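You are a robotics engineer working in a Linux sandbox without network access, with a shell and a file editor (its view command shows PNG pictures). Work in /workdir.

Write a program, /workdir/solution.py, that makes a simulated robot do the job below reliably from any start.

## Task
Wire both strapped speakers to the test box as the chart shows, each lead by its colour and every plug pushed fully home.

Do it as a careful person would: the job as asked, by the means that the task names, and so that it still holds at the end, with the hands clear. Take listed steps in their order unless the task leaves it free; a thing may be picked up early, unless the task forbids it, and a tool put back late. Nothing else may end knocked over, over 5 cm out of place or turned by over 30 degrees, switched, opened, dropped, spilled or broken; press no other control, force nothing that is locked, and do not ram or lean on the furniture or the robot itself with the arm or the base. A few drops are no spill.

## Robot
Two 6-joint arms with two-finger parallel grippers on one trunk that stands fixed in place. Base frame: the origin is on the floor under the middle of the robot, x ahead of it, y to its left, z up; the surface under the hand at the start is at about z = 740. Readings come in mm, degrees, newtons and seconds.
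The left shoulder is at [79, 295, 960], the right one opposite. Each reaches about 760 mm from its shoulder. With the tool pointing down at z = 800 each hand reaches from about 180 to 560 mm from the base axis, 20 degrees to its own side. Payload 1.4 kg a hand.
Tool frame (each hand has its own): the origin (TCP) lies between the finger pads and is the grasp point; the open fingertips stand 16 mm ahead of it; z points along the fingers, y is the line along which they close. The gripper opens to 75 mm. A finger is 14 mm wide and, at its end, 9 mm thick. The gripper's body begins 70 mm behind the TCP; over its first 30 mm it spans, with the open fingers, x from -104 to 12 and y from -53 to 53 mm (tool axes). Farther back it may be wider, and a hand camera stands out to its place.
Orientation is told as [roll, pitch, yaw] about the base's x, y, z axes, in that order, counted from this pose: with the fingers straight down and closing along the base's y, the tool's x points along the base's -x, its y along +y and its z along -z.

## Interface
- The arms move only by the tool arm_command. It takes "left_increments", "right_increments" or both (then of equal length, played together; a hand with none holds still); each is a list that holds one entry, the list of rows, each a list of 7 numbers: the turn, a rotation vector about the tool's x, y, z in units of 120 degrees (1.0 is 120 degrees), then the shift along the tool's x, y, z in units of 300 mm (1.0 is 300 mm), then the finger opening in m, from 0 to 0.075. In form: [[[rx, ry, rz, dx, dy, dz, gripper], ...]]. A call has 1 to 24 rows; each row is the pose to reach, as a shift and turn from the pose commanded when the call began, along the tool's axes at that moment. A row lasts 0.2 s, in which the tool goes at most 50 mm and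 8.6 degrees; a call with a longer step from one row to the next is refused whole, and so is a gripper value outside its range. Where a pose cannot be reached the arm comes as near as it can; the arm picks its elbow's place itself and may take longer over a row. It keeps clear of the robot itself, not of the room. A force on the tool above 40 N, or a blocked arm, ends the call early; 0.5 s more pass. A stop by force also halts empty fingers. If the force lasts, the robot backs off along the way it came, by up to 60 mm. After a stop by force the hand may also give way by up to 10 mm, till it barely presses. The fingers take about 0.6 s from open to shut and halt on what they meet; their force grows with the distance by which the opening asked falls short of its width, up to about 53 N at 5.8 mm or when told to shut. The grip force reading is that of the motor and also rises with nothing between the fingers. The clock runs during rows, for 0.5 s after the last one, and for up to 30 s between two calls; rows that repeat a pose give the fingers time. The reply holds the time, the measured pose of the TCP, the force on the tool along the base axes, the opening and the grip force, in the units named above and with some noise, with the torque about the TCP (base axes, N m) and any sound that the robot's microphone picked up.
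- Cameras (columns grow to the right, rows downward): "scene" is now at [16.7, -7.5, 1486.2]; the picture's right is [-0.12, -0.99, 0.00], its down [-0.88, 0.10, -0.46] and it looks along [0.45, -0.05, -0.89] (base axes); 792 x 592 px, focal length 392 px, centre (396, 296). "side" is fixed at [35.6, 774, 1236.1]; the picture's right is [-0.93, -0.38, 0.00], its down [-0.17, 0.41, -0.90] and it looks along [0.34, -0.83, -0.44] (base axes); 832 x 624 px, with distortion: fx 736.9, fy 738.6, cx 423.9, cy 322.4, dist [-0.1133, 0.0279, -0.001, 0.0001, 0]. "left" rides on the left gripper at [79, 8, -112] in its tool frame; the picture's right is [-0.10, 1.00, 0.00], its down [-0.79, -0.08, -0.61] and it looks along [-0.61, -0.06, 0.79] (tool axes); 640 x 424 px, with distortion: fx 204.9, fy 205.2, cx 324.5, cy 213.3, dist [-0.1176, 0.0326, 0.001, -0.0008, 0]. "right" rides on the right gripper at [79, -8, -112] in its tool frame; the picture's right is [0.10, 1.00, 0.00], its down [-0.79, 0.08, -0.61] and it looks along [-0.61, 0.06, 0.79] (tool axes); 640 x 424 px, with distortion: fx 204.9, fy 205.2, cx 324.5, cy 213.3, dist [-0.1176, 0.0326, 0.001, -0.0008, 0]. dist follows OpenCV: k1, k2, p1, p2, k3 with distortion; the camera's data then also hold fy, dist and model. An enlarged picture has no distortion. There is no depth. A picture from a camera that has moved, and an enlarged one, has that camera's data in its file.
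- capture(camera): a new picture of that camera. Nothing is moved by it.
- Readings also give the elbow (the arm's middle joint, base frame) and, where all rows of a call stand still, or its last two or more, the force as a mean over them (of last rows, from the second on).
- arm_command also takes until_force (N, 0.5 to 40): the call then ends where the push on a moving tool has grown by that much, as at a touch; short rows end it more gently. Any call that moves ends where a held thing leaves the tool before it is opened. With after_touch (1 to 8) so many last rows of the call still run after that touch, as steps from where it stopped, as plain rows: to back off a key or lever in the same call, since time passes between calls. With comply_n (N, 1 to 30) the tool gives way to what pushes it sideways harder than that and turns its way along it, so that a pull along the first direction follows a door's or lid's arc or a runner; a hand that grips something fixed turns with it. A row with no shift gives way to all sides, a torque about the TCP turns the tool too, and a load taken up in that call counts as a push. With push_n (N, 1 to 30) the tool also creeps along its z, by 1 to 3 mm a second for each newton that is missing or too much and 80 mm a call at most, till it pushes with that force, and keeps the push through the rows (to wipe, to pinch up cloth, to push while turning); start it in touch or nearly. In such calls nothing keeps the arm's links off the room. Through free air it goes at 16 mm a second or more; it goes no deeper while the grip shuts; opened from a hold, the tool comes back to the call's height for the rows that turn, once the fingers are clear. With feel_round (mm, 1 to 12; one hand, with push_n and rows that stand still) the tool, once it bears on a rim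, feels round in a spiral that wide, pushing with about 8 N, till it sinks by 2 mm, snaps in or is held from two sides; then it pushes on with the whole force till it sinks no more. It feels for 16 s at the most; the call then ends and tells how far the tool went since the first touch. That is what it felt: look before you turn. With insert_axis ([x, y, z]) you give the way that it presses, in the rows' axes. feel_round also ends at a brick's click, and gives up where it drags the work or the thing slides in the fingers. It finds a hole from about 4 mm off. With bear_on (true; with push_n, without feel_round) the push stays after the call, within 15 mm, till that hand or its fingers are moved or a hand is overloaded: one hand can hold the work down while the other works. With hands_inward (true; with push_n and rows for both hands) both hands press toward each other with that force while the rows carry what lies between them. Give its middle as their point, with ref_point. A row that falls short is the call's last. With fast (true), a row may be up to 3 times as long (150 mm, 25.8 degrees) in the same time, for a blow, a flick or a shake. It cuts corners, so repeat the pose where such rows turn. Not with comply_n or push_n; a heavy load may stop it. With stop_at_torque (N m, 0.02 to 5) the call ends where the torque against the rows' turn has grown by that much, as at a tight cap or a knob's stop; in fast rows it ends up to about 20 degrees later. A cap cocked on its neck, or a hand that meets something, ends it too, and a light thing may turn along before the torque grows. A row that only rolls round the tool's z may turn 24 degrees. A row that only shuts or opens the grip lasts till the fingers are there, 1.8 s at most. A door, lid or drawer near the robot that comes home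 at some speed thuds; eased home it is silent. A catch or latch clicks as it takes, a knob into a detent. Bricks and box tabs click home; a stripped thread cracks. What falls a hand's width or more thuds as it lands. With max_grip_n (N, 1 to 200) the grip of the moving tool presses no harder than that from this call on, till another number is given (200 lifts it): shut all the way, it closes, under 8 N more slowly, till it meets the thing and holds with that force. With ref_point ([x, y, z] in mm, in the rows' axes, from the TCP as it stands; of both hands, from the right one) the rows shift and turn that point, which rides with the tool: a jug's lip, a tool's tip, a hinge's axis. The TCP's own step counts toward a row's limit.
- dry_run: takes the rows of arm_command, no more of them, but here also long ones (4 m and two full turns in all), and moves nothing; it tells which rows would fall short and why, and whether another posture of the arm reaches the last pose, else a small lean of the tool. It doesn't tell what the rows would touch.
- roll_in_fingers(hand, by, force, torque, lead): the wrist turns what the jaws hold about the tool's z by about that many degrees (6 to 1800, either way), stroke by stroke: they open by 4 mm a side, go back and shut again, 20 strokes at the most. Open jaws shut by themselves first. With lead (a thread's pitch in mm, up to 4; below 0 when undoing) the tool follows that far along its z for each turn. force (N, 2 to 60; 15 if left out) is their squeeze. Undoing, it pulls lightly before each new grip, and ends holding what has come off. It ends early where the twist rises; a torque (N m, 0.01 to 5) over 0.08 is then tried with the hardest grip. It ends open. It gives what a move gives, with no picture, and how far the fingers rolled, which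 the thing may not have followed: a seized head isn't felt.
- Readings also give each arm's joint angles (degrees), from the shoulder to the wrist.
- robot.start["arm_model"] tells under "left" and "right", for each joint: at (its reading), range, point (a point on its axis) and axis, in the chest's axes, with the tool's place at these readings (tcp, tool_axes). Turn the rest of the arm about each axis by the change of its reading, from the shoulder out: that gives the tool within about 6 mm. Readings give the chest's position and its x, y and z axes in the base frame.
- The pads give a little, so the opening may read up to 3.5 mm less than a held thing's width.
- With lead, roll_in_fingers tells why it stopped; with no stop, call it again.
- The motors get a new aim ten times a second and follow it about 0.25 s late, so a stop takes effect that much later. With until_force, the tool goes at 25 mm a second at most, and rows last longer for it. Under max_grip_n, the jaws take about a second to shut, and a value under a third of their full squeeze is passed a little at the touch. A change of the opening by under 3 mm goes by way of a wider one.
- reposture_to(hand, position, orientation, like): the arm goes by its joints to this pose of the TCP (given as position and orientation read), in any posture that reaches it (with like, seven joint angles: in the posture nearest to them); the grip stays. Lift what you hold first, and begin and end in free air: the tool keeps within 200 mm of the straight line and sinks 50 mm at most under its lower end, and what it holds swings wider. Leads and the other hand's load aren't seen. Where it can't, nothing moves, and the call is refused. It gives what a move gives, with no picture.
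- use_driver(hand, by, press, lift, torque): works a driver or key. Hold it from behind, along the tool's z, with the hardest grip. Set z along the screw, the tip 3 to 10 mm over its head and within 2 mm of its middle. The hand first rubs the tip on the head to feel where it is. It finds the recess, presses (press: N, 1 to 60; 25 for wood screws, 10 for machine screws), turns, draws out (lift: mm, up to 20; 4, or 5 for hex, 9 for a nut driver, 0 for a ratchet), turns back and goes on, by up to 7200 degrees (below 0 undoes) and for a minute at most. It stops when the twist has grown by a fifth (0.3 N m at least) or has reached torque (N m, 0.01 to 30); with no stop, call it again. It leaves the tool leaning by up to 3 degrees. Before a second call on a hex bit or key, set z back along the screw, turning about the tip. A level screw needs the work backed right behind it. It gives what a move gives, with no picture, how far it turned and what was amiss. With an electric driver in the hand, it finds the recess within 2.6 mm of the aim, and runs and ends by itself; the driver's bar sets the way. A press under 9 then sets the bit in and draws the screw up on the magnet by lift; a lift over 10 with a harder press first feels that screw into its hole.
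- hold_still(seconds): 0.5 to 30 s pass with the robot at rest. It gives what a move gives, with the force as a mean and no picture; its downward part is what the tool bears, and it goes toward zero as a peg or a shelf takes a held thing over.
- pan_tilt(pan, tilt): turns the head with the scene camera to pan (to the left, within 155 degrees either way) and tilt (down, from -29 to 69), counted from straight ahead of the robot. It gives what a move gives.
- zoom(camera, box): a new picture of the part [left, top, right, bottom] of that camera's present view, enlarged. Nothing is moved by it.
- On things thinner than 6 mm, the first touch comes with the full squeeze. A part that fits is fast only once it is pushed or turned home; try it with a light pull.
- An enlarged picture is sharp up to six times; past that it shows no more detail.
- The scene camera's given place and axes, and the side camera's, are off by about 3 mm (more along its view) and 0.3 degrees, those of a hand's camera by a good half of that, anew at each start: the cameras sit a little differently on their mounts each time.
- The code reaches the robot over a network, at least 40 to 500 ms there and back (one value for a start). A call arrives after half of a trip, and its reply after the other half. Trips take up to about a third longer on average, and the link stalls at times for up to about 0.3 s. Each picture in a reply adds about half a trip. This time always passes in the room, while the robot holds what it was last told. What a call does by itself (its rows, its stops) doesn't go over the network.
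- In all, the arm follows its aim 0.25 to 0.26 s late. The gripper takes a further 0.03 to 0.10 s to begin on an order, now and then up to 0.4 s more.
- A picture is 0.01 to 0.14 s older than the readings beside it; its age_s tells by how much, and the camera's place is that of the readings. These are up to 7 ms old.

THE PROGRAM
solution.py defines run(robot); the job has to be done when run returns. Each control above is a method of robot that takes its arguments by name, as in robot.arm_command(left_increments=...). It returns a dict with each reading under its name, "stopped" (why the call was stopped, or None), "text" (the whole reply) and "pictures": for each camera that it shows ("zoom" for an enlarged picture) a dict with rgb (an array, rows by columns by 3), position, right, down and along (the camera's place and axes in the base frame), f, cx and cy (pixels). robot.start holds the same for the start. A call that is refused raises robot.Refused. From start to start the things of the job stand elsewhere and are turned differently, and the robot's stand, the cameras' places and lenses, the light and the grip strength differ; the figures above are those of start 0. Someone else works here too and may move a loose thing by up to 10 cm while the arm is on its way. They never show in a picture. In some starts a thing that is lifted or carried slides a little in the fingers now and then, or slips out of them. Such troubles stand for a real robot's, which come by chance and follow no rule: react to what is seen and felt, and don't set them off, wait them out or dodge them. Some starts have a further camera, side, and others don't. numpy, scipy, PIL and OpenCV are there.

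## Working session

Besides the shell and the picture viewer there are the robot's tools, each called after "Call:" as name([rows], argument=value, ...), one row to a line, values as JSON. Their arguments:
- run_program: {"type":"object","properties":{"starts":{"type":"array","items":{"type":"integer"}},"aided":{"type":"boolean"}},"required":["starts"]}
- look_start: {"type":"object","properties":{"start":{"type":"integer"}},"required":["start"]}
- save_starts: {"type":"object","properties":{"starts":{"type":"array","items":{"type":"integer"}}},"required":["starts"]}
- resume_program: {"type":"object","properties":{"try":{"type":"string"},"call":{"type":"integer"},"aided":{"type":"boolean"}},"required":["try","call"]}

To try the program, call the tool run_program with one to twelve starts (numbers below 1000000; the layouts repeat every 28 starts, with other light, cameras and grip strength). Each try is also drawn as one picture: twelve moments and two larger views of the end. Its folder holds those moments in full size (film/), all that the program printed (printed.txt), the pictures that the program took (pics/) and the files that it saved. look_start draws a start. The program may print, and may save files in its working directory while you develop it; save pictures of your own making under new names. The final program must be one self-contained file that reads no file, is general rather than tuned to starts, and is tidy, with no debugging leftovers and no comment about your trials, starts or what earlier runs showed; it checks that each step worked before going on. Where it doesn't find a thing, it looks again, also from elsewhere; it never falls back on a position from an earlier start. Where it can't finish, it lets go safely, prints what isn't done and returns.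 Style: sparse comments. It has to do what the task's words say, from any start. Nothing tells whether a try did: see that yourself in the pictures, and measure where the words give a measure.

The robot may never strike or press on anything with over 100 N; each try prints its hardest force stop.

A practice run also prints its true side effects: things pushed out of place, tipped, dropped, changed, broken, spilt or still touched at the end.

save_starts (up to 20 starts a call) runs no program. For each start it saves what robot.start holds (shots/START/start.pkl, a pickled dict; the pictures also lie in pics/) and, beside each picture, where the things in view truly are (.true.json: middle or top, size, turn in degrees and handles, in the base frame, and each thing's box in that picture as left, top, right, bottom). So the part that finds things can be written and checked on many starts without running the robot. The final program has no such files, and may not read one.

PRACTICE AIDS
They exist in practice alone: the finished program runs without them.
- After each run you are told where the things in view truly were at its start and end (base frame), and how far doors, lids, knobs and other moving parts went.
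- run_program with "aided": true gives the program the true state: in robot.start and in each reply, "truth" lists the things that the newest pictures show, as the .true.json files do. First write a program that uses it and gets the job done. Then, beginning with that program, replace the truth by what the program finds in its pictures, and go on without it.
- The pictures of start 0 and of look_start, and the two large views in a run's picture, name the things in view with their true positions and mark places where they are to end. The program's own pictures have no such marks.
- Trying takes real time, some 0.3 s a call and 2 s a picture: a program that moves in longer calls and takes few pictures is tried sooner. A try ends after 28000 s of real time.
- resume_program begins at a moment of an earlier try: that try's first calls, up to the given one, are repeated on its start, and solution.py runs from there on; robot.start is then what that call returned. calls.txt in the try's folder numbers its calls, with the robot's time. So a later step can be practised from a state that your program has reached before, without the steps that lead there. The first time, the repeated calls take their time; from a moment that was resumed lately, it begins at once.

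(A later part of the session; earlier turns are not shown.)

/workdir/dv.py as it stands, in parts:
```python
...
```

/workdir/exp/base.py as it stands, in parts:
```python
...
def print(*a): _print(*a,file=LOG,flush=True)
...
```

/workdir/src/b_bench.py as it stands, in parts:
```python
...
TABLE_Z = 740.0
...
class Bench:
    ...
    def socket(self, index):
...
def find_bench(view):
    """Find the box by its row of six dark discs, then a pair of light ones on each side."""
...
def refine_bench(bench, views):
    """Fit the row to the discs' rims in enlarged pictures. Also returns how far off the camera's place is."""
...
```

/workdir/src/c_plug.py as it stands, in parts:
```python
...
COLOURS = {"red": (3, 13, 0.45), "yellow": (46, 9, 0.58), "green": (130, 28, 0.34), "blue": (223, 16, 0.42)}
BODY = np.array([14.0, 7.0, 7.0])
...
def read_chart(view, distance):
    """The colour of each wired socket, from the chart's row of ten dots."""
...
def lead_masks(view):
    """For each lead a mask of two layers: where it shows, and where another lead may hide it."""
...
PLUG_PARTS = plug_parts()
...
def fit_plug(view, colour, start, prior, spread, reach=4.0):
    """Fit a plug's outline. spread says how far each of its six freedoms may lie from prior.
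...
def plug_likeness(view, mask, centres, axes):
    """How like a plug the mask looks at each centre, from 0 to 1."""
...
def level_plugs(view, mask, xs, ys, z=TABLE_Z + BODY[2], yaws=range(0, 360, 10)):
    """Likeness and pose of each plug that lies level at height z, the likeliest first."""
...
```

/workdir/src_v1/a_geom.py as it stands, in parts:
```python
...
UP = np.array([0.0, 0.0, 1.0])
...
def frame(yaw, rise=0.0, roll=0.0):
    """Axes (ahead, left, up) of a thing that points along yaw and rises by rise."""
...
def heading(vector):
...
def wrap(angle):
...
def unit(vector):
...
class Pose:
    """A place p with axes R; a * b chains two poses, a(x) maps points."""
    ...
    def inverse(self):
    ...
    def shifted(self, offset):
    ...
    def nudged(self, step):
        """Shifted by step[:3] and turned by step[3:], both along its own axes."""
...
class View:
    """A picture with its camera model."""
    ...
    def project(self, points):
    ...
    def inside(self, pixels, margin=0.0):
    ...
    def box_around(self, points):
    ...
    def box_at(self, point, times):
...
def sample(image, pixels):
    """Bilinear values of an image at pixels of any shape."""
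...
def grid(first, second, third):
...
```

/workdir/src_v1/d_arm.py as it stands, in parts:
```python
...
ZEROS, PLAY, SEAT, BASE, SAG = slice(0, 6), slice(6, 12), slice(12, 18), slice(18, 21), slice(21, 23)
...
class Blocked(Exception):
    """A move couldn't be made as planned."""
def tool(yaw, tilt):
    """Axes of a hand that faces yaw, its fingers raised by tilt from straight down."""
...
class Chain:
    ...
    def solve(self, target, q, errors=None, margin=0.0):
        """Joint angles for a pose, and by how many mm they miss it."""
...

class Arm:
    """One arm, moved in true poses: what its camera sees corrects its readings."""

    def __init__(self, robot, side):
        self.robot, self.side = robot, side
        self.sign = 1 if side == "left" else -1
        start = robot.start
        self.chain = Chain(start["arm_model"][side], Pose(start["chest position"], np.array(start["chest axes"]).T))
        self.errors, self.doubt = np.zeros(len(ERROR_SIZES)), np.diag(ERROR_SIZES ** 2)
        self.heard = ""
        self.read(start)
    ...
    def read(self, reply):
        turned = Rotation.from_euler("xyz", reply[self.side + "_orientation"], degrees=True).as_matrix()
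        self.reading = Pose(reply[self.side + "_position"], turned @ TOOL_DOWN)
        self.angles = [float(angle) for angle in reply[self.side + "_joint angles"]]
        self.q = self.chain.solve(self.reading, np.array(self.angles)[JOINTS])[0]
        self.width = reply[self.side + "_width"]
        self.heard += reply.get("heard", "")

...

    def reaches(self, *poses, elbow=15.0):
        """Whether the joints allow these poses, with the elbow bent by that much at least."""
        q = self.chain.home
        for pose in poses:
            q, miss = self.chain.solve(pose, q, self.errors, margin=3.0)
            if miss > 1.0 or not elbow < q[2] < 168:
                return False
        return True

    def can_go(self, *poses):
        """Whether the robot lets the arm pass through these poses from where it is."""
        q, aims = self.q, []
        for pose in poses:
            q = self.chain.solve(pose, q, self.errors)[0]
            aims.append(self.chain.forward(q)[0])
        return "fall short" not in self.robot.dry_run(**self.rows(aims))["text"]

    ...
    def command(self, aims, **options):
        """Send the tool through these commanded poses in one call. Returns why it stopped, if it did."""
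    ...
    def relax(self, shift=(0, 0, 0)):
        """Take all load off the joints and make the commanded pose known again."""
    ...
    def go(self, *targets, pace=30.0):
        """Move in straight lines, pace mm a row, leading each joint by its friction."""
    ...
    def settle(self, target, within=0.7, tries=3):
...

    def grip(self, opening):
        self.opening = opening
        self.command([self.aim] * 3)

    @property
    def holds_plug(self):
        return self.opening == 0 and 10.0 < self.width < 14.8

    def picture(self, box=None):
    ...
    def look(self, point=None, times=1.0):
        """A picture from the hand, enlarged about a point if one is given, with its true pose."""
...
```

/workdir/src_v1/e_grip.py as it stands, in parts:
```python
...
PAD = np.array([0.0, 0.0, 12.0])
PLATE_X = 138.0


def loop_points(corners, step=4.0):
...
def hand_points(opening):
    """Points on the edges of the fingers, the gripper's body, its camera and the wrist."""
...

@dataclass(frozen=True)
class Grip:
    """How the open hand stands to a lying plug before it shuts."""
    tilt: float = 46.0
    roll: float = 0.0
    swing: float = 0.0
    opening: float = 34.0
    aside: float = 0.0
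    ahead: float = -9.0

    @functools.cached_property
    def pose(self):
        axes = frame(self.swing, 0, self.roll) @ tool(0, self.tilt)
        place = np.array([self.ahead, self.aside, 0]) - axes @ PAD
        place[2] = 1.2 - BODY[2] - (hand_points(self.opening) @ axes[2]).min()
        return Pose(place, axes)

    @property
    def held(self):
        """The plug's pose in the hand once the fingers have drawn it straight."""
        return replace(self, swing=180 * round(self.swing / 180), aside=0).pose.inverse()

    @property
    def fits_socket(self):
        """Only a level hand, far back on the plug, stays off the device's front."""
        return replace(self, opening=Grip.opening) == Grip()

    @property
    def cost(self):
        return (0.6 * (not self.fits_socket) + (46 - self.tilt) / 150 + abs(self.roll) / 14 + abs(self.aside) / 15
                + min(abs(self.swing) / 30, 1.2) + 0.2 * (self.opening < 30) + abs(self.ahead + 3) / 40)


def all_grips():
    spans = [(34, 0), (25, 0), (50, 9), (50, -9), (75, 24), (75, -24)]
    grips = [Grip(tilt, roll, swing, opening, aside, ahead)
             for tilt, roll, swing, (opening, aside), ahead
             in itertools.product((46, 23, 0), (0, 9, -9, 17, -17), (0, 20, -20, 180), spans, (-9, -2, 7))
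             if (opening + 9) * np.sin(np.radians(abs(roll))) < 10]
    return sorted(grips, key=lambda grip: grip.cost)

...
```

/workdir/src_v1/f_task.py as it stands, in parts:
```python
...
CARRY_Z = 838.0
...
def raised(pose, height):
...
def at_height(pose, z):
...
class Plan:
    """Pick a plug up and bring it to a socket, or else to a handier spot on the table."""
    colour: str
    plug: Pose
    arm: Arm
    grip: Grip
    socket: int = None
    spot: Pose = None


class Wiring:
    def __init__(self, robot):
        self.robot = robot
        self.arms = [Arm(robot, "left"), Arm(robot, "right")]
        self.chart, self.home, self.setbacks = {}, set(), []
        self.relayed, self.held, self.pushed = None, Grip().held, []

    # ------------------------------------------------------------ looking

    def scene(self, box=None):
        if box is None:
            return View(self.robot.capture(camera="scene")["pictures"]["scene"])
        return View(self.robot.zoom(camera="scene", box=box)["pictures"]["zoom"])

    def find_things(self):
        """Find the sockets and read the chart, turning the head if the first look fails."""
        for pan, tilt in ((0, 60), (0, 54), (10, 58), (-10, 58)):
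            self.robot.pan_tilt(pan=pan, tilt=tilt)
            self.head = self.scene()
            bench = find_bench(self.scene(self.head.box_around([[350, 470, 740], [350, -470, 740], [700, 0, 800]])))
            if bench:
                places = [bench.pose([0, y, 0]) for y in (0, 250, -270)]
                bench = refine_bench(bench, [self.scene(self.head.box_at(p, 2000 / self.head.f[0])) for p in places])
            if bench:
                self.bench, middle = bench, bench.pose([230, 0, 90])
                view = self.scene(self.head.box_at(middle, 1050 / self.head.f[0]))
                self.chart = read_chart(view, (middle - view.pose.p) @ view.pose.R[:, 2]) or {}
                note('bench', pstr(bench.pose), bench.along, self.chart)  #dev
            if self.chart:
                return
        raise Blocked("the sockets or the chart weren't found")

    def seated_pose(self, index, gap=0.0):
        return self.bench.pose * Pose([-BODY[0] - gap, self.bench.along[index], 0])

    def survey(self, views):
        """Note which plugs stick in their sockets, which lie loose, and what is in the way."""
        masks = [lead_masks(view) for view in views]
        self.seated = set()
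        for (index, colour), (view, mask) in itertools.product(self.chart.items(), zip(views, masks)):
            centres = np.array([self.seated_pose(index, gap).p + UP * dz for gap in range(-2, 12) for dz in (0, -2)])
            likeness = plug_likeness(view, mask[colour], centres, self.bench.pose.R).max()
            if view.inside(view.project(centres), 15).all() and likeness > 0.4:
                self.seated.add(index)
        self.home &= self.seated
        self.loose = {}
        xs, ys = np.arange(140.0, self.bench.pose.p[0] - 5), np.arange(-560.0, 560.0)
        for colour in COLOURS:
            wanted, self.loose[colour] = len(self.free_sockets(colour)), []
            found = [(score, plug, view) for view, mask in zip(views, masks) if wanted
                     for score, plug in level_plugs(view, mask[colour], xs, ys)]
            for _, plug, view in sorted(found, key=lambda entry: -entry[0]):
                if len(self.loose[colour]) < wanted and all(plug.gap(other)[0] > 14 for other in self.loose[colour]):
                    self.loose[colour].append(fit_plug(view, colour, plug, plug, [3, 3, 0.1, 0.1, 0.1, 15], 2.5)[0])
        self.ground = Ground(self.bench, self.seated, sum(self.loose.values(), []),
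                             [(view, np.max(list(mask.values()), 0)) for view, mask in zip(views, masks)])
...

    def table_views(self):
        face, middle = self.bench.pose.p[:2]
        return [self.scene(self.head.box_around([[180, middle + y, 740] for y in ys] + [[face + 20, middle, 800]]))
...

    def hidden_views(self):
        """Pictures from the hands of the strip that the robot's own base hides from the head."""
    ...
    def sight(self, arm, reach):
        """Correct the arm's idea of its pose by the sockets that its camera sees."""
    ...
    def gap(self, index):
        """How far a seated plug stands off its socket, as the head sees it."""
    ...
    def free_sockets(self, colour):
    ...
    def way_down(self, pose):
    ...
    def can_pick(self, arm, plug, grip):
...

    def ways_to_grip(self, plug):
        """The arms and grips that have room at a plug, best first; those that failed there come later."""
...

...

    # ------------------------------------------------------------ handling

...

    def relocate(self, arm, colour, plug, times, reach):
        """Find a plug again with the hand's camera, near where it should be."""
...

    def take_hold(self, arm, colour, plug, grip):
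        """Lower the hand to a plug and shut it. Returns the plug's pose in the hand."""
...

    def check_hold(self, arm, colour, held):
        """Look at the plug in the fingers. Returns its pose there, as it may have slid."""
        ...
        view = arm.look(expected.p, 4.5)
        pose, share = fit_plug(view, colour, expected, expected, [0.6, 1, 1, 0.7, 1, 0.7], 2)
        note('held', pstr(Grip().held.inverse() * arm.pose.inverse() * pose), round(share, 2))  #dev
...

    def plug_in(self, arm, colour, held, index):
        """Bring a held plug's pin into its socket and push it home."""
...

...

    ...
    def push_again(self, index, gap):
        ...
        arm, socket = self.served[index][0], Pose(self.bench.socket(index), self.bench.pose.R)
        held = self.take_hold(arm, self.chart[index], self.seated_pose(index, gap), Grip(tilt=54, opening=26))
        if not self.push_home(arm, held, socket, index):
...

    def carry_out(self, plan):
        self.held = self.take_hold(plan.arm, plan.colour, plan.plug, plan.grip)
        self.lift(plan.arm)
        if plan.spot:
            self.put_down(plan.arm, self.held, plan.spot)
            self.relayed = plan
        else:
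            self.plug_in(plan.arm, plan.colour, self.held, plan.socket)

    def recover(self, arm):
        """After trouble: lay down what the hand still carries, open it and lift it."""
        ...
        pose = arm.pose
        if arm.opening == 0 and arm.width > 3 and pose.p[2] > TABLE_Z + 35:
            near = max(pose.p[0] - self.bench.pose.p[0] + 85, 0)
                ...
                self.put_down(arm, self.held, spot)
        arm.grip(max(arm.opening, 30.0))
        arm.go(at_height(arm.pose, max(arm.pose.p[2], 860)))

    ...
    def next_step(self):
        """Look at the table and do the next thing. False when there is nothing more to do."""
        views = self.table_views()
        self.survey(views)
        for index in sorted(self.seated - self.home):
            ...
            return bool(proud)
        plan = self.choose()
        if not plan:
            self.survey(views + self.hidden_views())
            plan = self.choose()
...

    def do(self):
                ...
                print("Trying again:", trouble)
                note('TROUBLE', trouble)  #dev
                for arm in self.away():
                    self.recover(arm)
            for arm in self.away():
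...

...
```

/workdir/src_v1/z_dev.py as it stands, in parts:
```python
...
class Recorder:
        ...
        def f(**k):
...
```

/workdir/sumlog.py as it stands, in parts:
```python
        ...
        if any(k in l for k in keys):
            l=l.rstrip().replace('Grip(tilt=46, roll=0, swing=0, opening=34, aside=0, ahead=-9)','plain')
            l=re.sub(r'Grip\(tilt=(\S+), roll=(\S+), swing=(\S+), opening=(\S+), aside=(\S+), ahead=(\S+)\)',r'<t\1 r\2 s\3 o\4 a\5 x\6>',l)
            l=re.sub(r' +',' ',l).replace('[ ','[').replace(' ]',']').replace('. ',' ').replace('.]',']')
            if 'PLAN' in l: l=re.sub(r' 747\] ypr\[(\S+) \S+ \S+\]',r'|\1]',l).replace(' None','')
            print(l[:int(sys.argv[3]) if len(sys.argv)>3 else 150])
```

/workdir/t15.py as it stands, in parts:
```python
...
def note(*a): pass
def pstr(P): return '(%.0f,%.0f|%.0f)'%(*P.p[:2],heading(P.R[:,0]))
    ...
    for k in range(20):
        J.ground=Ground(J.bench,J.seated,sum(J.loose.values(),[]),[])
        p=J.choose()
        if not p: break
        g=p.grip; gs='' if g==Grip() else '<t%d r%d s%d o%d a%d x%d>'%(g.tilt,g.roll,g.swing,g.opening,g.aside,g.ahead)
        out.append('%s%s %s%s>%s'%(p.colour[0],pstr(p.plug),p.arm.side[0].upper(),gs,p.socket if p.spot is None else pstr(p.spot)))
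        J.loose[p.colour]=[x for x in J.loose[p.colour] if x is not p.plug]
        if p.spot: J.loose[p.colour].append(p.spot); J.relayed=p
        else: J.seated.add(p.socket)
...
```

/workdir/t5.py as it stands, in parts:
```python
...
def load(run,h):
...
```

```bash
cd /workdir && python - <<'E'
p='src/e_grip.py'; t=open(p).read()
t=t[:t.index('@dataclass(frozen=True)')]
t=t.replace('PLATE_X = 138.0\n','PLATE_X = 138.0\nCORD_PLACES = (-34, -52, -76, -106)\n')
t+='''@dataclass(frozen=True)
class Grip:
    """How the open hand stands to a lying plug before it shuts, on its body or on the cord behind it."""
    tilt: float = 46.0
    roll: float = 0.0
    swing: float = 0.0
    opening: float = 34.0
    aside: float = 0.0
    ahead: float = -9.0
    rise: float = 0.0

    @functools.cached_property
    def pose(self):
        axes = frame(self.swing, 0, self.roll) @ tool(0, self.tilt)
        place = np.array([self.ahead, self.aside, 0]) - axes @ PAD
        place[2] = 1.2 + self.rise - BODY[2] - (hand_points(self.opening) @ axes[2]).min()
        return Pose(place, axes)

    @property
    def held(self):
        """The plug's pose in the hand once the fingers have drawn it straight."""
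        return replace(self, swing=180 * round(self.swing / 180), aside=0).pose.inverse()

    @property
    def on_cord(self):
        return self.ahead in CORD_PLACES

    @property
    def fits_socket(self):
        """Only a level hand, far back on the plug, stays off the device's front."""
        return replace(self, opening=Grip.opening, rise=0) == Grip()

    @property
    def cost(self):
        place = 0.4 - self.ahead / 120 if self.on_cord else abs(self.ahead + 3) / 40
        return (place + 0.6 * (not self.fits_socket) + (46 - self.tilt) / 150 + abs(self.roll) / 14 + self.rise / 14
                + abs(self.aside) / 15 + min(abs(self.swing) / 30, 1.2) + 0.2 * (self.opening < 30))


def all_grips():
    spans = [(34, 0), (25, 0), (50, 9), (50, -9), (75, 24), (75, -24)]
    grips = [Grip(tilt, roll, swing, opening, aside, ahead, rise)
             for tilt, (roll, rise), swing, (opening, aside), ahead
             in itertools.product((46, 23, 0), [(0, 0), (0, 5), (9, 0), (-9, 0), (17, 0), (-17, 0)],
                                  (0, 20, -20, 180), spans, (-9, -2, 7))
             if (opening + 9) * np.sin(np.radians(abs(roll))) < 10]
    return grips + [Grip(tilt, 0, swing, opening, 0, ahead) for tilt, swing, opening, ahead
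                    in itertools.product((46, 23, 0), (0, 180), (20, 13), CORD_PLACES)]


GRIPS = all_grips()


class Ground:
    """A map of the table: how high things stand on it and where cords lie."""
    XS, YS = np.arange(100.0, 760.0, 2), np.arange(-640.0, 640.0, 2)

    def __init__(self, bench, seated, loose, sights):
        plane = grid(self.XS, self.YS, TABLE_Z + 3)
        x, y, _ = np.moveaxis(bench.pose.inverse()(plane), -1, 0)
        heights = 160.0 * (plane[..., 0] < PLATE_X)
        along = bench.along
        for left, right, top in ((along[0] + 45, along[1] - 45, 92), (155, -155, 98),
                                 (along[8] + 55, along[9] - 55, 102)):
            heights[(x > 0) & (y < left) & (y > right)] = top
        self.leads = {colour: np.zeros(heights.shape, np.float32) for colour in COLOURS}
        for (view, masks), colour in itertools.product(sights, COLOURS):
            mask, pixels = masks[colour][..., 0].copy(), view.project(plane)
            for plug in loose[colour]:
                outline = view.project(plug(PLUG_PARTS[0] * [1.1, 1.2, 1.2])).round().astype(np.int32)
                cv2.fillConvexPoly(mask, cv2.convexHull(outline), 0)
            seen = sample(mask, pixels) * (view.inside(pixels) & (heights == 0))
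            self.leads[colour] = np.maximum(self.leads[colour], seen)
        for index in seated:
            heights = np.maximum(heights, np.interp(-x, [42, 110], [55, 0]) * (np.abs(y - along[index]) < 8))
        self.plugs = np.zeros(heights.shape, np.float32)
        for plug in sum(loose.values(), []):
            self.plugs[np.all(np.abs(plug.inverse()(plane)) < BODY + 1.5, -1)] = 2 * BODY[2]
        self.litter = np.max(list(self.leads.values()), 0) + 0.4 * self.plugs
        self.tight = np.maximum(ndimage.maximum_filter(heights, 3), self.plugs).astype(np.float32)
        self.roomy = np.maximum(ndimage.maximum_filter(heights * 1.04, 7), self.plugs).astype(np.float32)

    def at(self, layer, points):
        return sample(layer, (points[..., 1::-1] - [self.YS[0], self.XS[0]]) / 2)

    def clears(self, layer, pose, opening):
        points = pose(hand_points(opening))
        return np.all(points[:, 2] - TABLE_Z >= self.at(layer, points))

    def clutter(self, plugs, grip):
        """Area of cord, in square centimetres, that the fingers would sweep at each plug; other plugs count more."""
        length, free = (6, 5) if grip.on_cord else (10, 9.5)
        span = np.arange(-grip.opening / 2 - 10, grip.opening / 2 + 10.1, 2) + grip.aside
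        patch = grid(np.arange(-length, length + 0.1, 2) + grip.ahead, span[np.abs(span) > free], 0).reshape(-1, 3)
        return 0.04 * self.at(self.litter, np.array([plug(patch) for plug in plugs])).sum(-1)

    def crossed(self, colour, plug):
        """Whether another lead lies across the plug."""
        points = plug(grid(np.arange(-22, 23, 2), [-3, 0, 3], 0))
        return sum(self.at(self.leads[other], points).mean() for other in COLOURS if other != colour) > 0.06

    def handles(self, colour, plug):
        """Follow a plug's cord. For each place on it: where the plug would be if the cord ran straight."""
        pose, bends, found = plug * Pose([-28, 0, 0]), np.arange(-28, 29, 4), {}
        strip = grid(-np.arange(2, 15, 2), [-1.2, 0, 1.2], 0)
        for place in range(-34, min(CORD_PLACES) - 1, -6):
            options = [pose * Pose(R=frame(bend)) for bend in bends]
            shares = self.at(self.leads[colour], np.array([option(strip) for option in options])).mean((1, 2))
            best = np.argmax(shares - np.abs(bends) / 150)
            pose = options[best] * Pose([-6, 0, 0])
            if place in CORD_PLACES and shares[best] > 0.55:
                found[place] = pose * Pose([-place, 0, 0])
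        return found


'''
open(p,'w').write(t)

p='src/c_plug.py'; t=open(p).read()
t+='''def fit_cord(view, mask, place):
    """The pose of a cord where it runs nearest to place, or None."""
    poses = [place * Pose([0, y, 0], frame(yaw)) for y in np.arange(-9, 9.1, 0.5) for yaw in range(-20, 21, 5)]
    strip = grid(np.arange(-8, 9, 2), [-4, -1.7, 0, 1.7, 4], -2)
    shares = sample(mask[..., 0], view.project(np.array([pose(strip) for pose in poses]))).mean(1)
    scores = shares @ [-0.3, 0.33, 0.33, 0.33, -0.3] - np.array([place.gap(pose) for pose in poses]) @ [0.025, 0.003]
    note('cord', pstr(place.inverse() * poses[scores.argmax()]), scores.max().round(2))  #dev
    return poses[scores.argmax()] if scores.max() > 0.3 else None


class Track:
    """A level plug's pose from several sightings, each of which tells little along its line of sight."""

    def __init__(self, pose):
        self.pose, self.doubt = pose, np.diag([6.0, 6.0, 2.5]) ** 2

    def add(self, view, seen):
        ray = unit(seen.p - view.pose.p)
        gain = self.doubt @ np.linalg.inv(self.doubt + 0.3 * np.eye(3) + 25 * np.outer(ray, ray))
        self.pose = Pose(self.pose.p + gain @ (seen.p - self.pose.p), frame(heading(seen.R[:, 0])))
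        self.doubt += 0.5 * np.eye(3) - gain @ self.doubt


'''
open(p,'w').write(t)

p='src/d_arm.py'; t=open(p).read()
t=t.replace('''        self.width = reply[self.side + "_width"]
''','''        self.width, self.force = reply[self.side + "_width"], reply[self.side + "_ft_force"]
''')
t=t.replace('''    def grip(self, opening):
        self.opening = opening
        self.command([self.aim] * 3)

    @property
    def holds_plug(self):
        return self.opening == 0 and 10.0 < self.width < 14.8
''','''    def lower(self, target, beyond=0):
        """Go down to target, and on by up to beyond; stop and rest where something bears. True if so."""
        for depth in range(0, beyond + 1, 2):
            goal, stopped = target.shifted(-UP * depth), False
            try:
                self.go(goal, pace=8)
            except Blocked:
                stopped = True
            if stopped or (self.force[2] > 9 and self.pose.p[2] > goal.p[2] + 1):
                self.relax()
                return True
        return False

    def grip(self, opening):
        self.opening = opening
        if self.command([self.aim] * 3):
            self.command([self.aim] * 3)
''')
open(p,'w').write(t)
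E
python - <<'E'
p='/workdir/src/f_task.py'; t=open(p).read()
def sub(a,b):
    global t
    assert t.count(a)==1,(t.count(a),a); t=t.replace(a,b)
def between(a,b,new):
    global t
    i=t.index(a); j=t.index(b,i); t=t[:i]+new+t[j:]
sub('''    grip: Grip
    socket: int = None''','''    grip: Grip
    handle: Pose
    socket: int = None''')
sub('''        self.relayed, self.held, self.pushed = None, Grip().held, []
''','''        self.plan, self.held, self.pushed = None, Grip().held, []
        self.head_error = np.zeros(3)
''')
between('    def scene(','    def seated_pose','''    def scene(self, box=None):
        if box is None:
            view = View(self.robot.capture(camera="scene")["pictures"]["scene"])
        else:
            view = View(self.robot.zoom(camera="scene", box=box)["pictures"]["zoom"])
        view.pose = view.pose.shifted(self.head_error)
        return view

    def find_things(self):
        """Find the sockets and read the chart, turning the head if the first look fails."""
        for pan, tilt in ((0, 60), (0, 54), (10, 58), (-10, 58)):
            self.robot.pan_tilt(pan=pan, tilt=tilt)
            self.head, self.head_error = self.scene(), np.zeros(3)
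            rough = find_bench(self.scene(self.head.box_around([[350, 470, 740], [350, -470, 740], [700, 0, 800]])))
            fine = rough and refine_bench(rough, [
                self.scene(self.head.box_at(rough.pose([0, y, 0]), 2000 / self.head.f[0])) for y in (0, 250, -270)])
            if fine:
                self.bench, self.head_error = fine
                middle = self.bench.pose([230, 0, 90])
                view = self.scene(self.head.box_at(middle, 1050 / self.head.f[0]))
                self.chart = read_chart(view, (middle - view.pose.p) @ view.pose.R[:, 2]) or {}
                note('bench', pstr(self.bench.pose), self.bench.along, self.head_error, self.chart)  #dev
            if self.chart:
                return
        raise Blocked("the sockets or the chart weren't found")

''')
between('    def survey(','    def table_views','''    def survey(self, views, least=0.5):
        """Note which plugs stick in their sockets, which lie loose, and what is in the way."""
        sights = [(view, lead_masks(view)) for view in views]
        self.seated = set()
        for (index, colour), (view, masks) in itertools.product(self.chart.items(), sights[:2]):
            centres = self.seated_pose(index)(grid(np.arange(-11, 4), [-1.5, 0, 1.5], [-2, 0]).reshape(-1, 3))
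            if view.inside(view.project(centres), 15).all():
                likeness = plug_likeness(view, masks[colour], centres, self.bench.pose.R).max()
                if likeness > (0.2 if index in self.home else 0.45):
                    self.seated.add(index)
        self.home &= self.seated
        self.loose = {}
        xs, ys = np.arange(140.0, self.bench.pose.p[0] - 10), np.arange(-560.0, 560.0)
        for colour in COLOURS:
            wanted, self.loose[colour] = len(self.free_sockets(colour)), []
            found = [(score, plug, view) for view, masks in sights if wanted
                     for score, plug in level_plugs(view, masks[colour], xs, ys) if score > least]
            for score, plug, view in sorted(found, key=lambda entry: -entry[0]):
                if len(self.loose[colour]) < wanted and all(plug.gap(other)[0] > 12 for other in self.loose[colour]):
                    pose, share = fit_plug(view, colour, plug, plug, [3, 3, 0.1, 0.1, 0.1, 15], 2.0)
                    self.loose[colour].append(pose if share > 0.4 else plug)
                    if score < 0.7 or share < 0.6: note('weak', colour, pstr(pose), round(score, 2), round(share, 2))  #dev
        self.ground = Ground(self.bench, self.seated, self.loose, sights)
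        note('SURVEY seated', sorted(self.seated), 'home', sorted(self.home), ' '.join('%s(%.0f,%.0f|%.0f)' % (c[0], *p.p[:2], heading(p.R[:, 0])) for c in self.loose for p in self.loose[c]))  #dev

''')
between('    def ways_to_grip(','    # ------------------------------------------------------------ handling','''    def failures(self, plug):
        return [plan.grip for plan in self.setbacks if plan.plug.gap(plug)[0] < 25]

    def ways_to_grip(self, colour, plug):
        """The arms and grips that have room at a plug, best first; those like one that failed come later."""
        ground, ways, failed = self.ground, [], self.failures(plug)
        handles, crossed = ground.handles(colour, plug), ground.crossed(colour, plug)
        for grip in GRIPS:
            handle = handles.get(grip.ahead) if grip.on_cord else plug
            if not handle:
                continue
            pose = handle * grip.pose
            if all(ground.clears(ground.tight, pose, width) for width in [grip.opening] + [4] * grip.on_cord):
                cost = grip.cost + ground.clutter([handle], grip)[0] * (0.7 if grip.rise and not crossed else 2.0)
                cost += 0.8 * (not ground.clears(ground.roomy, pose, grip.opening))
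                cost += sum(0.3 * ((grip == other) + (grip.ahead == other.ahead) + (grip.on_cord == other.on_cord))
                            for other in failed)
                yaw = wrap(heading(handle.R[:, 0]) + grip.swing)
                ways += [(cost + max(arm.sign * yaw - 20, 0) / 100, arm, grip, handle) for arm in self.arms]
        return sorted(ways, key=lambda way: way[0])

    def covered(self, plug, *route):
        """How many other loose plugs a cord along this route would lie on or next to."""
        line = np.concatenate([np.linspace(a, b, 16) for a, b in zip(route, route[1:])])
        return sum(np.exp(-((line - other.p)[:, :2] ** 2).sum(1).min() / 45 ** 2)
                   for other in sum(self.loose.values(), []) if other.gap(plug)[0] > 5)

    def find_spot(self, arm, held, plug, takers):
        """A free place where arm can lay a plug down and, if it may be, a taker can pick it up."""
        ground, face, tail = self.ground, self.bench.pose.p[0], plug([-120, 0, 0])
        around = grid(np.arange(-30, 35, 3), np.arange(-30, 31, 3), 0).reshape(-1, 3)
        options = []
        for x, y in itertools.product(np.arange(face - 85, max(face - 235, 240), -15), range(-300, 301, 15)):
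            place = np.array([x, y, TABLE_Z + BODY[2]])
            cost = (self.covered(plug, tail, place) + np.linalg.norm(place - plug.p) / 300 + 0.2 * (x > face - 110)
                    + 0.04 * ground.at(ground.litter, place + around).sum())
            for yaw in range(-80, 81, 20):
                # Once let go, the plug swings part of the way into line with its cord.
                strain = wrap(heading(place - tail) - yaw)
                rests = [Pose(place, frame(yaw + share * strain)) for share in (0.35, 0.1, 0.6)]
                options.append((cost + abs(strain) / 200, Pose(place, frame(yaw)), rests))
        costs = [option[0] for option in options] + 1.5 * ground.clutter([o[2][0] for o in options], Grip())
        best = (-1, None)
        for _, spot, rests in (options[k] for k in np.argsort(costs)[:2000]):
            down, ups = spot * held.inverse(), [rest * Grip().pose for rest in rests]
            if not all(ground.clears(ground.roomy, pose, 34) for pose in (down, *ups)):
                continue
            if not arm.reaches(down, at_height(down, CARRY_Z)):
                continue
            score = max([0] + [sum(taker.reaches(up, elbow=25) for up in ups) for taker in takers])
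            if score > best[0] and arm.can_go(at_height(down, CARRY_Z), down):
                if score == 3 and any(self.can_pick(taker, rests[0], Grip()) and self.can_pick(taker, rests[2], Grip())
                                      for taker in takers):
                    return spot
                if best[0] < min(score, 2):
                    best = (min(score, 2), spot)
        return best[1]

    def sockets_for(self, colour, plug):
        """A plug's free sockets; one that the lead's other plug couldn't go straight to comes first."""
        others = [other for other in self.loose[colour] if other is not plug]
        return sorted(self.free_sockets(colour), key=lambda index: (
            any(arm.reaches(other * Grip().pose) for other in others for arm in self.served[index]),
            np.linalg.norm(self.bench.socket(index) - plug.p)))

    def plan_for(self, colour, plug):
        sockets, hopeless = self.sockets_for(colour, plug), set()
        for cost, arm, grip, handle in self.ways_to_grip(colour, plug)[:400]:
            kind = (arm, grip.tilt, grip.swing == 180, grip.on_cord and grip.ahead)
            if kind in hopeless or not self.can_pick(arm, handle, grip):
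                continue
            note('  way', round(cost, 2), grip, arm.side)  #dev
            for index in sockets if grip.fits_socket else []:
                for server in self.served[index]:
                    if server is arm or self.can_pick(server, plug, grip):
                        return Plan(colour, plug, server, grip, handle, socket=index)
            spot = self.find_spot(arm, grip.held, plug, self.served[sockets[0]])
            if spot:
                return Plan(colour, plug, arm, grip, handle, spot=spot)
            hopeless.add(kind)
        return None

    def rank(self, colour, plug):
        """Plugs near the devices come first, and those whose cords won't end up on other loose plugs."""
        sockets = self.sockets_for(colour, plug)
        index = min(sockets, key=lambda i: not any(arm.reaches(plug * Grip().pose) for arm in self.served[i]))
        feet = [self.seated_pose(i, 90).p for i in self.seated if self.chart[i] == colour]
        route = [*feet, plug([-100, 0, 0]), *feet, self.seated_pose(index, 90).p, self.bench.socket(index)]
        return ((self.bench.pose.p[0] - plug.p[0]) / 120 + self.covered(plug, *route)
                + 0.4 * min(self.ground.clutter([plug], Grip())[0], 1.5) + 0.5 * len(self.failures(plug)))

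    def choose(self):
        queue = [(colour, plug) for colour, plugs in self.loose.items() for plug in plugs]
        plans = (self.plan_for(*entry) for entry in sorted(queue, key=lambda entry: self.rank(*entry)))
        return next(filter(None, plans), None)

''')
between('    def relocate(','    def check_hold','''    def find_again(self, arm, colour, track, times, reach):
        """Find a plug with the hand's camera, near where it should be. False if it isn't seen."""
        plug = track.pose
        view, span = arm.look(plug.p, times), np.arange(-reach - 12.0, reach + 12.0)
        found = level_plugs(view, lead_masks(view)[colour], plug.p[0] + span, plug.p[1] + span, plug.p[2],
                            heading(plug.R[:, 0]) + np.arange(-30, 31, 10))
        for score, start in sorted(found, key=lambda entry: entry[1].gap(plug)[0] / 30 - entry[0]) + [(0, plug)]:
            pose, share = fit_plug(view, colour, start, start, [5, 5, 3, 3, 3, 12], 2.5)
            note('plug', pstr(plug.inverse() * pose), round(share, 2), round(float(score), 2))  #dev
            if share + max(score, 0.2) > 0.75 and pose.gap(plug)[0] < reach:
                track.add(view, pose)
                return True
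        return False

    def take_plug(self, arm, colour, plug, grip):
        """Lower the hand to a plug and shut it. Returns the plug's pose in the hand."""
        arm.opening, track = grip.opening, Track(raised(plug, 1))
        arm.go(*self.way_down(plug * grip.pose))
        if not self.find_again(arm, colour, track, 2.5, 20):
            raise Blocked(f"the {colour} plug isn't where it was")
        arm.go(raised(track.pose * grip.pose, 30))
        self.find_again(arm, colour, track, 4, 8)
        arm.settle(raised(track.pose * grip.pose, 15), 1.2)
        floor, leeway = -np.inf, [1.5, 2.0, 1.5] if grip.tilt > 40 else [3.0, 2.5, 3.0]
        for _ in range(3):
            goal = track.pose * grip.pose
            if arm.lower(at_height(goal, max(goal.p[2], floor))):
                floor = arm.pose.p[2] + 0.5
            view = arm.look(track.pose.p, 5)
            pose, share = fit_plug(view, colour, track.pose, track.pose, [1.5, 3, 2, 3, 3, 4], 3)
            if share > 0.45:
                track.add(view, pose)
            miss = (arm.pose * grip.pose.inverse()).inverse()(track.pose.p)
            note('plug low', miss, pstr((arm.pose * grip.pose.inverse()).inverse() * pose), round(share, 2))  #dev
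            if miss[2] + grip.rise * -1 < -8:
                raise Blocked(f"the fingers don't get down to the {colour} plug")
            if np.all(np.abs(miss * [1, 1, floor < 0]) < leeway):
                break
        arm.grip(0.0)
        if not 10.0 < arm.width < 14.8:
            raise Blocked(f"the fingers shut to {arm.width} mm, not on the {colour} plug")
        return grip.held * Pose(miss * [1, 0, 1])

    def take_cord(self, arm, colour, handle, grip):
        """Pinch a cord a little behind its plug. Returns the plug's pose in the hand if the cord were straight."""
        arm.opening, place = grip.opening, handle * Pose([grip.ahead, 0, 0])
        hand = Pose([-grip.ahead, 0, 0]) * grip.pose
        arm.go(*self.way_down(place * hand))
        for times, height in ((2.5, 40), (4, 15)):
            view = arm.look(place.p, times)
            place = fit_cord(view, lead_masks(view)[colour], place)
            if not place:
                raise Blocked(f"the {colour} cord isn't where it was")
            arm.settle(raised(place * hand, height), 1.2)
        arm.lower(raised(place * hand, 2), beyond=6)
        arm.grip(0.0)
        if not 1.2 < arm.width < 6.8:
            raise Blocked(f"the fingers shut to {arm.width} mm, not on the {colour} cord")
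        return grip.held

    def lift(self, arm, plan):
        """Lift what the hand has taken, first drawing it out from under a cord that lies across it."""
        drawn = raised(arm.pose, 4).shifted(-35 * plan.handle.R[:, 0])
        if self.ground.crossed(plan.colour, plan.plug) and self.ground.clears(self.ground.roomy, drawn, 14):
            if arm.reaches(drawn, raised(drawn, 60)) and arm.can_go(drawn, raised(drawn, 60)):
                arm.go(raised(arm.pose, 4), drawn, pace=10)
        pose = arm.pose
        clear = np.clip(pose.p[0], 250, self.bench.pose.p[0] - 85) - pose.p[0]
        arm.go(raised(pose, 25), at_height(pose, CARRY_Z - 15).shifted([clear, 0, 0]), pace=20)

    def put_down(self, arm, held, spot):
        pose = spot * held.inverse()
        lowest = min(pose(hand_points(14.0))[:, 2].min(), spot.p[2] - BODY[2])
        pose = raised(pose, TABLE_Z + 3 - lowest)
        # A plug that dangles on its cord is laid out by drawing the hand back.
        dangle = max(np.linalg.norm(held.p) - 45, 0) * spot.R[:, 0]
        arm.go(at_height(pose, CARRY_Z - 15).shifted(dangle), raised(pose, 15))
        arm.lower(pose, beyond=4)
        arm.grip(arm.width + 13)
        arm.go(raised(pose, 25), raised(pose, 80))

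''')
between('        pose, share = fit_plug(view, colour, expected','    def plug_in','''        pose, share = fit_plug(view, colour, expected, expected, [0.3, 2, 2, 0.7, 2, 0.7], 2)
        note('held', pstr(Grip().held.inverse() * arm.pose.inverse() * pose), round(share, 2))  #dev
        if share < 0.54:
            starts = [expected.nudged([0, 0, z, 0, pitch, 0]) for z in (0, -4, 4, -8) for pitch in (0, -10, 10)]
            fits = [fit_plug(view, colour, start, expected, [0.3, 2, 6, 0.7, 12, 0.7], 2.5) for start in starts]
            pose, share = max([(pose, share)] + fits, key=lambda fit: fit[1] - fit[0].gap(pose)[1] / 90)
            note('SLID', pstr(Grip().held.inverse() * arm.pose.inverse() * pose), round(share, 2))  #dev
        held = arm.pose.inverse() * pose
        fingers = held.inverse()(hand_points(14.0))
        if share < 0.4 or held.gap(Grip().held)[1] > 13 or fingers[fingers[:, 2] < 55, 0].max() > BODY[0] + 3:
            raise Blocked(f"the {colour} plug has shifted in the fingers")
        return held

''')
sub('''held = self.take_hold(arm, self.chart[index]''','''held = self.take_plug(arm, self.chart[index]''')
between('    def carry_out(','    def recover','''    def carry_out(self, plan):
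        take = self.take_cord if plan.grip.on_cord else self.take_plug
        self.held = take(plan.arm, plan.colour, plan.handle, plan.grip)
        self.lift(plan.arm, plan)
        if plan.spot:
            self.put_down(plan.arm, self.held, plan.spot)
        else:
            self.plug_in(plan.arm, plan.colour, self.held, plan.socket)

''')
sub('''        if arm.opening == 0 and arm.width > 3 and pose.p[2] > TABLE_Z + 35:''','''        if arm.opening == 0 and arm.width > 1.2 and pose.p[2] > TABLE_Z + 35:''')
sub('''        arm.grip(max(arm.opening, 30.0))''','''        arm.grip(max(arm.opening, arm.width + 10 * (arm.opening == 0)))''')
between('        plan = self.choose()\n        if not plan:\n            self.survey','    def do(','''        self.plan = self.choose()
        if not self.plan:
            self.survey(views + self.hidden_views(), least=0.3)
            self.plan = self.choose()
        if self.plan:
            plan = self.plan; note('PLAN', plan.colour, pstr(plan.plug), plan.arm.side, plan.grip, plan.socket, plan.spot and pstr(plan.spot))  #dev
            self.carry_out(self.plan)
        return bool(self.plan)

''')
sub('''        views = self.table_views()
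        self.survey(views)''','''        self.plan, views = None, self.table_views()
        self.survey(views)''')
sub('''                note('TROUBLE', trouble)  #dev
''','''                note('TROUBLE', trouble)  #dev
                self.setbacks += [self.plan] if self.plan else []
''')
sub("if miss[2] + grip.rise * -1 < -8:","if grip.rise - miss[2] > 9:")
open(p,'w').write(t)
p='/workdir/sumlog.py'; t=open(p).read()
t=t.replace("aside=0, ahead=-9)'","aside=0, ahead=-9, rise=0)'").replace(r"ahead=(\S+)\)',r'<t\1 r\2 s\3 o\4 a\5 x\6>'",r"ahead=(\S+), rise=(\S+)\)',r'<t\1 r\2 s\3 o\4 a\5 x\6 h\7>'")
t=t.replace("            if 'PLAN' in l","            l=re.sub(r' [rsah]0(?=[ >])','',l)\n            if 'PLAN' in l")
open(p,'w').write(t)
p='/workdir/t15.py'; t=open(p).read()
t=t.replace("sum(J.loose.values(),[]),[])","J.loose,[])").replace("J.loose[p.colour].append(p.spot); J.relayed=p","st=wrap(heading(p.spot.p-p.plug([-120,0,0]))-heading(p.spot.R[:,0])); J.loose[p.colour].append(p.spot*Pose(R=frame(.35*st)))")
t=t.replace("gs='' if g==Grip() else '<t%d r%d s%d o%d a%d x%d>'%(g.tilt,g.roll,g.swing,g.opening,g.aside,g.ahead)","gs='' if g==Grip() else '<t%d r%d s%d o%d a%d x%d h%d>'%(g.tilt,g.roll,g.swing,g.opening,g.aside,g.ahead,g.rise)")
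open(p,'w').write(t)
E
cd /workdir; time python t15.py 0 4 26 7 13 19
```

```text
0 (500, 50) 47s {0: 'l', 1: 'l', 2: 'l', 4: 'lr', 5: 'lr', 7: 'rl', 8: 'r', 9: 'r'} ok 
    b(427,89|-48) L>2; y(437,-11|98) R<t23 r0 s0 o34 a0 x-2 h0>>(385,-75|80); y(385,-75|101) R>7; y(393,-16|98) R<t46 r0 s0 o25 a0 x-9 h5>>9; b(386,65|-48) L>(385,120|-20); b(385,120|-21) R>8; r(291,-7|-112) L>5; g(291,-100|90) R>4; r(248,9|-107) L>1; g(247,-99|90) R>(355,-150|0); g(355,-150|11) L>0
4 (549, 45) 161s {0: 'l', 1: 'l', 2: 'l', 4: 'lr', 5: 'lr', 7: 'rl', 8: 'r', 9: 'r'} ok 
    y(485,9|68) R>7; b(476,141|-95) L<t46 r0 s0 o25 a0 x-9 h0>>2; g(481,-134|97) R<t23 r0 s0 o34 a0 x-2 h0>>(329,-240|-20); y(445,26|66) R>9; g(437,-139|97) R<t23 r0 s0 o34 a0 x-2 h0>>(434,-195|80); g(434,-195|89) R>4; b(511,133|-97) L<t23 r9 s0 o50 a-9 x7 h0>>(419,-45|20); r(360,63|-118) L>5; b(419,-45|-25) R>8; g(329,-240|-78) L>0; r(321,81|-124) L>1
26 (544, 48) 130s {0: 'l', 1: 'l', 2: 'l', 4: 'lr', 5: 'lr', 7: 'rl', 8: 'r', 9: 'r'} ok 
    y(509,64|74) R<t46 r-9 s0 o34 a0 x-2 h0>>(429,15|80); y(429,15|96) R>7; y(467,75|74) R>9; b(456,196|-62) L>2; b(495,216|-62) L>(429,45|40); r(351,56|-95) L>5; b(429,45|-6) R>8; r(307,61|-95) L>1; g(354,-114|88) R<t0 r0 s0 o25 a0 x7 h5>>(369,-240|-20); g(369,-240|-19) L>0; g(324,-116|107) R>4
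7 (452, -51) 28s {0: 'l', 1: 'l', 2: 'lr', 4: 'rl', 5: 'rl', 7: 'rl', 8: 'r', 9: 'r'} ok 
    b(373,-14|-123) L<t0 r0 s0 o34 a0 x-2 h0>>(337,150|80); b(336,11|-123) L>2; b(337,150|104) R>8; g(255,-162|88) R>4; y(296,-58|74) R>7; r(231,26|-115) L>5; g(211,-159|90) R>(337,-150|-20); g(337,-150|3) L>0; y(253,-47|74) R>9; r(191,45|-118) L>1
13 (455, 43) 25s {0: 'l', 1: 'l', 2: 'lr', 4: 'lr', 5: 'lr', 7: 'rl', 8: 'r', 9: 'r'} ok 
    b(383,47|-105) L<t23 r0 s0 o34 a0 x-2 h0>>(340,225|80); b(340,58|-105) L>2; g(335,-104|97) R>4; b(340,225|101) R<t46 r0 s-20 o34 a0 x-2 h0>>(340,285|80); b(340,285|86) R>8; r(276,153|-100) L>1; y(311,-15|85) R>7; g(291,-111|99) R>(340,-240|-20); g(340,-240|-20) L>0; y(268,-10|82) R>9; r(233,160|-98) L>5
Still running in the background as job /tmp/bash_jobs.1000/e7700335ecb9 (pid 4057).
```

```bash
cd /workdir && kill -- -$(cat /tmp/bash_jobs.1000/e7700335ecb9/pid) 2>/dev/null; python - <<'E'
p='/workdir/src/d_arm.py'; t=open(p).read()
a=t.index('\n\nclass Arm:')
t=t[:a]+'''
    def allows(self, poses, zeros, elbow):
        """For many poses at once: whether the joints reach each, with the elbow bent by that much at least."""
        places, axes = np.array([pose.p for pose in poses]), np.array([pose.R for pose in poses])
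        low, high = self.limits[0] + zeros + 3, self.limits[1] + zeros - 3
        low[2], high[2] = elbow, 168
        q = np.tile(self.home, (len(poses), 1))
        for _ in range(18):
            R, p, lines = np.tile(np.eye(3), (len(q), 1, 1)), np.zeros((len(q), 3)), []
            for point, axis, angles in zip(self.points, self.axes, (q - self.home).T):
                lines.append((p + R @ point, R @ axis))
                R = R @ Rotation.from_rotvec(np.outer(angles, axis), degrees=True).as_matrix()
                p = lines[-1][0] - R @ point
            tip, twist = p + R @ self.tip.p, Rotation.from_matrix(axes @ (R @ self.tip.R).transpose(0, 2, 1))
            miss = np.c_[places - tip, 200 * twist.as_rotvec()]
            slopes = np.stack([np.c_[np.cross(axis, tip - point), 200 * axis] for point, axis in lines], 1)
            step = np.degrees(np.linalg.solve(slopes @ slopes.transpose(0, 2, 1) + 30 * np.eye(6),
                                              slopes @ miss[..., None])[..., 0])
            q = np.clip(q + step * 25 / np.maximum(25, np.abs(step).max(1, keepdims=True)), low, high)
        return np.linalg.norm(miss, axis=1) < 1.0
'''+t[a:]
a=t.index('    def reaches('); b=t.index('    def can_go')
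t=t[:a]+'''    def reach(self, poses, elbow=15.0):
        return self.chain.allows(poses, self.errors[ZEROS], elbow)

    def reaches(self, *poses, elbow=15.0):
        return self.reach(poses, elbow).all()

'''+t[b:]
open(p,'w').write(t)
E
python - <<'E'
exec(open('/workdir/dv.py').read())
def note(*a): pass
class Fake:
    def __init__(s,n): s.start=pickle.load(open(f'shots/{n}/start.pkl','rb'))
arm=Arm(Fake(0),'left'); print(arm.chain.limits, arm.chain.points, arm.chain.axes)
H=np.arange(-180,180,5)
for tilt in (46,):
  for x in (240,280,320,360,400,440,470):
    row=[]
    for y in range(-250,351,50):
        t=time.time(); ok=arm.reach([Pose([x,y,747],frame(h))*Grip(tilt=tilt).pose for h in H],25)
        e=np.diff(np.r_[0,ok.astype(int),0]); row.append('%d:'%y+','.join('%d..%d'%(H[a],H[b-1]) for a,b in zip(np.nonzero(e>0)[0],np.nonzero(e<0)[0])))
    print(tilt,x,'  '.join(row))
print(time.time()-t)
E
```

```text
[[-148.  -88.    2.  -88.    2. -118.]
 [ 173.  118.  175.   88.  178.  118.]] [[  60.   300.   919. ]
 [  79.3  294.8  959.9]
 [ 130.5  281.3 1218.5]
 [ 373.5  216.7 1238.5]
 [ 412.4  206.4 1164.9]
 [ 374.5  216.4 1129.2]] [[ 0.    0.   -1.  ]
 [ 0.26  0.97  0.  ]
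 [ 0.26  0.97  0.  ]
 [ 0.26  0.97  0.  ]
 [ 0.97 -0.26  0.01]
 [-0.01  0.01  1.  ]]
46 240 -250:-140..-5  -200:-150..10  -150:-160..25  -100:-160..25  -50:-155..30  0:-150..30  50:-140..30  100:-130..-75,-20..35  150:-120..-80,0..40  200:-105..-75,20..45  250:-90..-65,35..55  300:-70..-55,55..70  350:-55..-35,65..90
46 280 -250:-130..-5  -200:-140..10  -150:-155..25  -100:-155..30  -50:-150..35  0:-145..35  50:-135..40  100:-130..45  150:-120..-65,-5..50  200:-105..-65,15..55  250:-90..-55,30..65  300:-80..-45,45..80  350:-65..-30,55..90
46 320 -250:-120..-10  -200:-135..10  -150:-145..25  -100:-150..35  -50:-145..40  0:-140..40  50:-135..45  100:-125..50  150:-115..55  200:-105..-45,5..65  250:-95..-40,20..70  300:-85..-35,35..85  350:-70..-20,40..95
46 360 -250:-110..-10  -200:-125..5  -150:-135..20  -100:-145..35  -50:-140..45  0:-135..45  50:-130..50  100:-125..55  150:-115..60  200:-105..70  250:-95..75  300:-85..85  350:-75..95
46 400 -250:-100..-15  -200:-115..0  -150:-125..15  -100:-130..30  -50:-140..45  0:-135..50  50:-130..55  100:-120..60  150:-115..65  200:-105..75  250:-95..80  300:-90..90  350:-80..95
46 440 -250:-85..-25  -200:-100..-5  -150:-110..15  -100:-120..25  -50:-125..40  0:-130..55  50:-125..60  100:-120..65  150:-115..70  200:-105..75  250:-100..85  300:-90..90  350:-85..100
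46 470 -250:-70..-40  -200:-90..-10  -150:-105..10  -100:-110..25  -50:-120..35  0:-125..50  50:-125..60  100:-120..65  150:-110..70  200:-105..80  250:-100..85  300:-90..90  350:-85..100
0.05133700370788574
```

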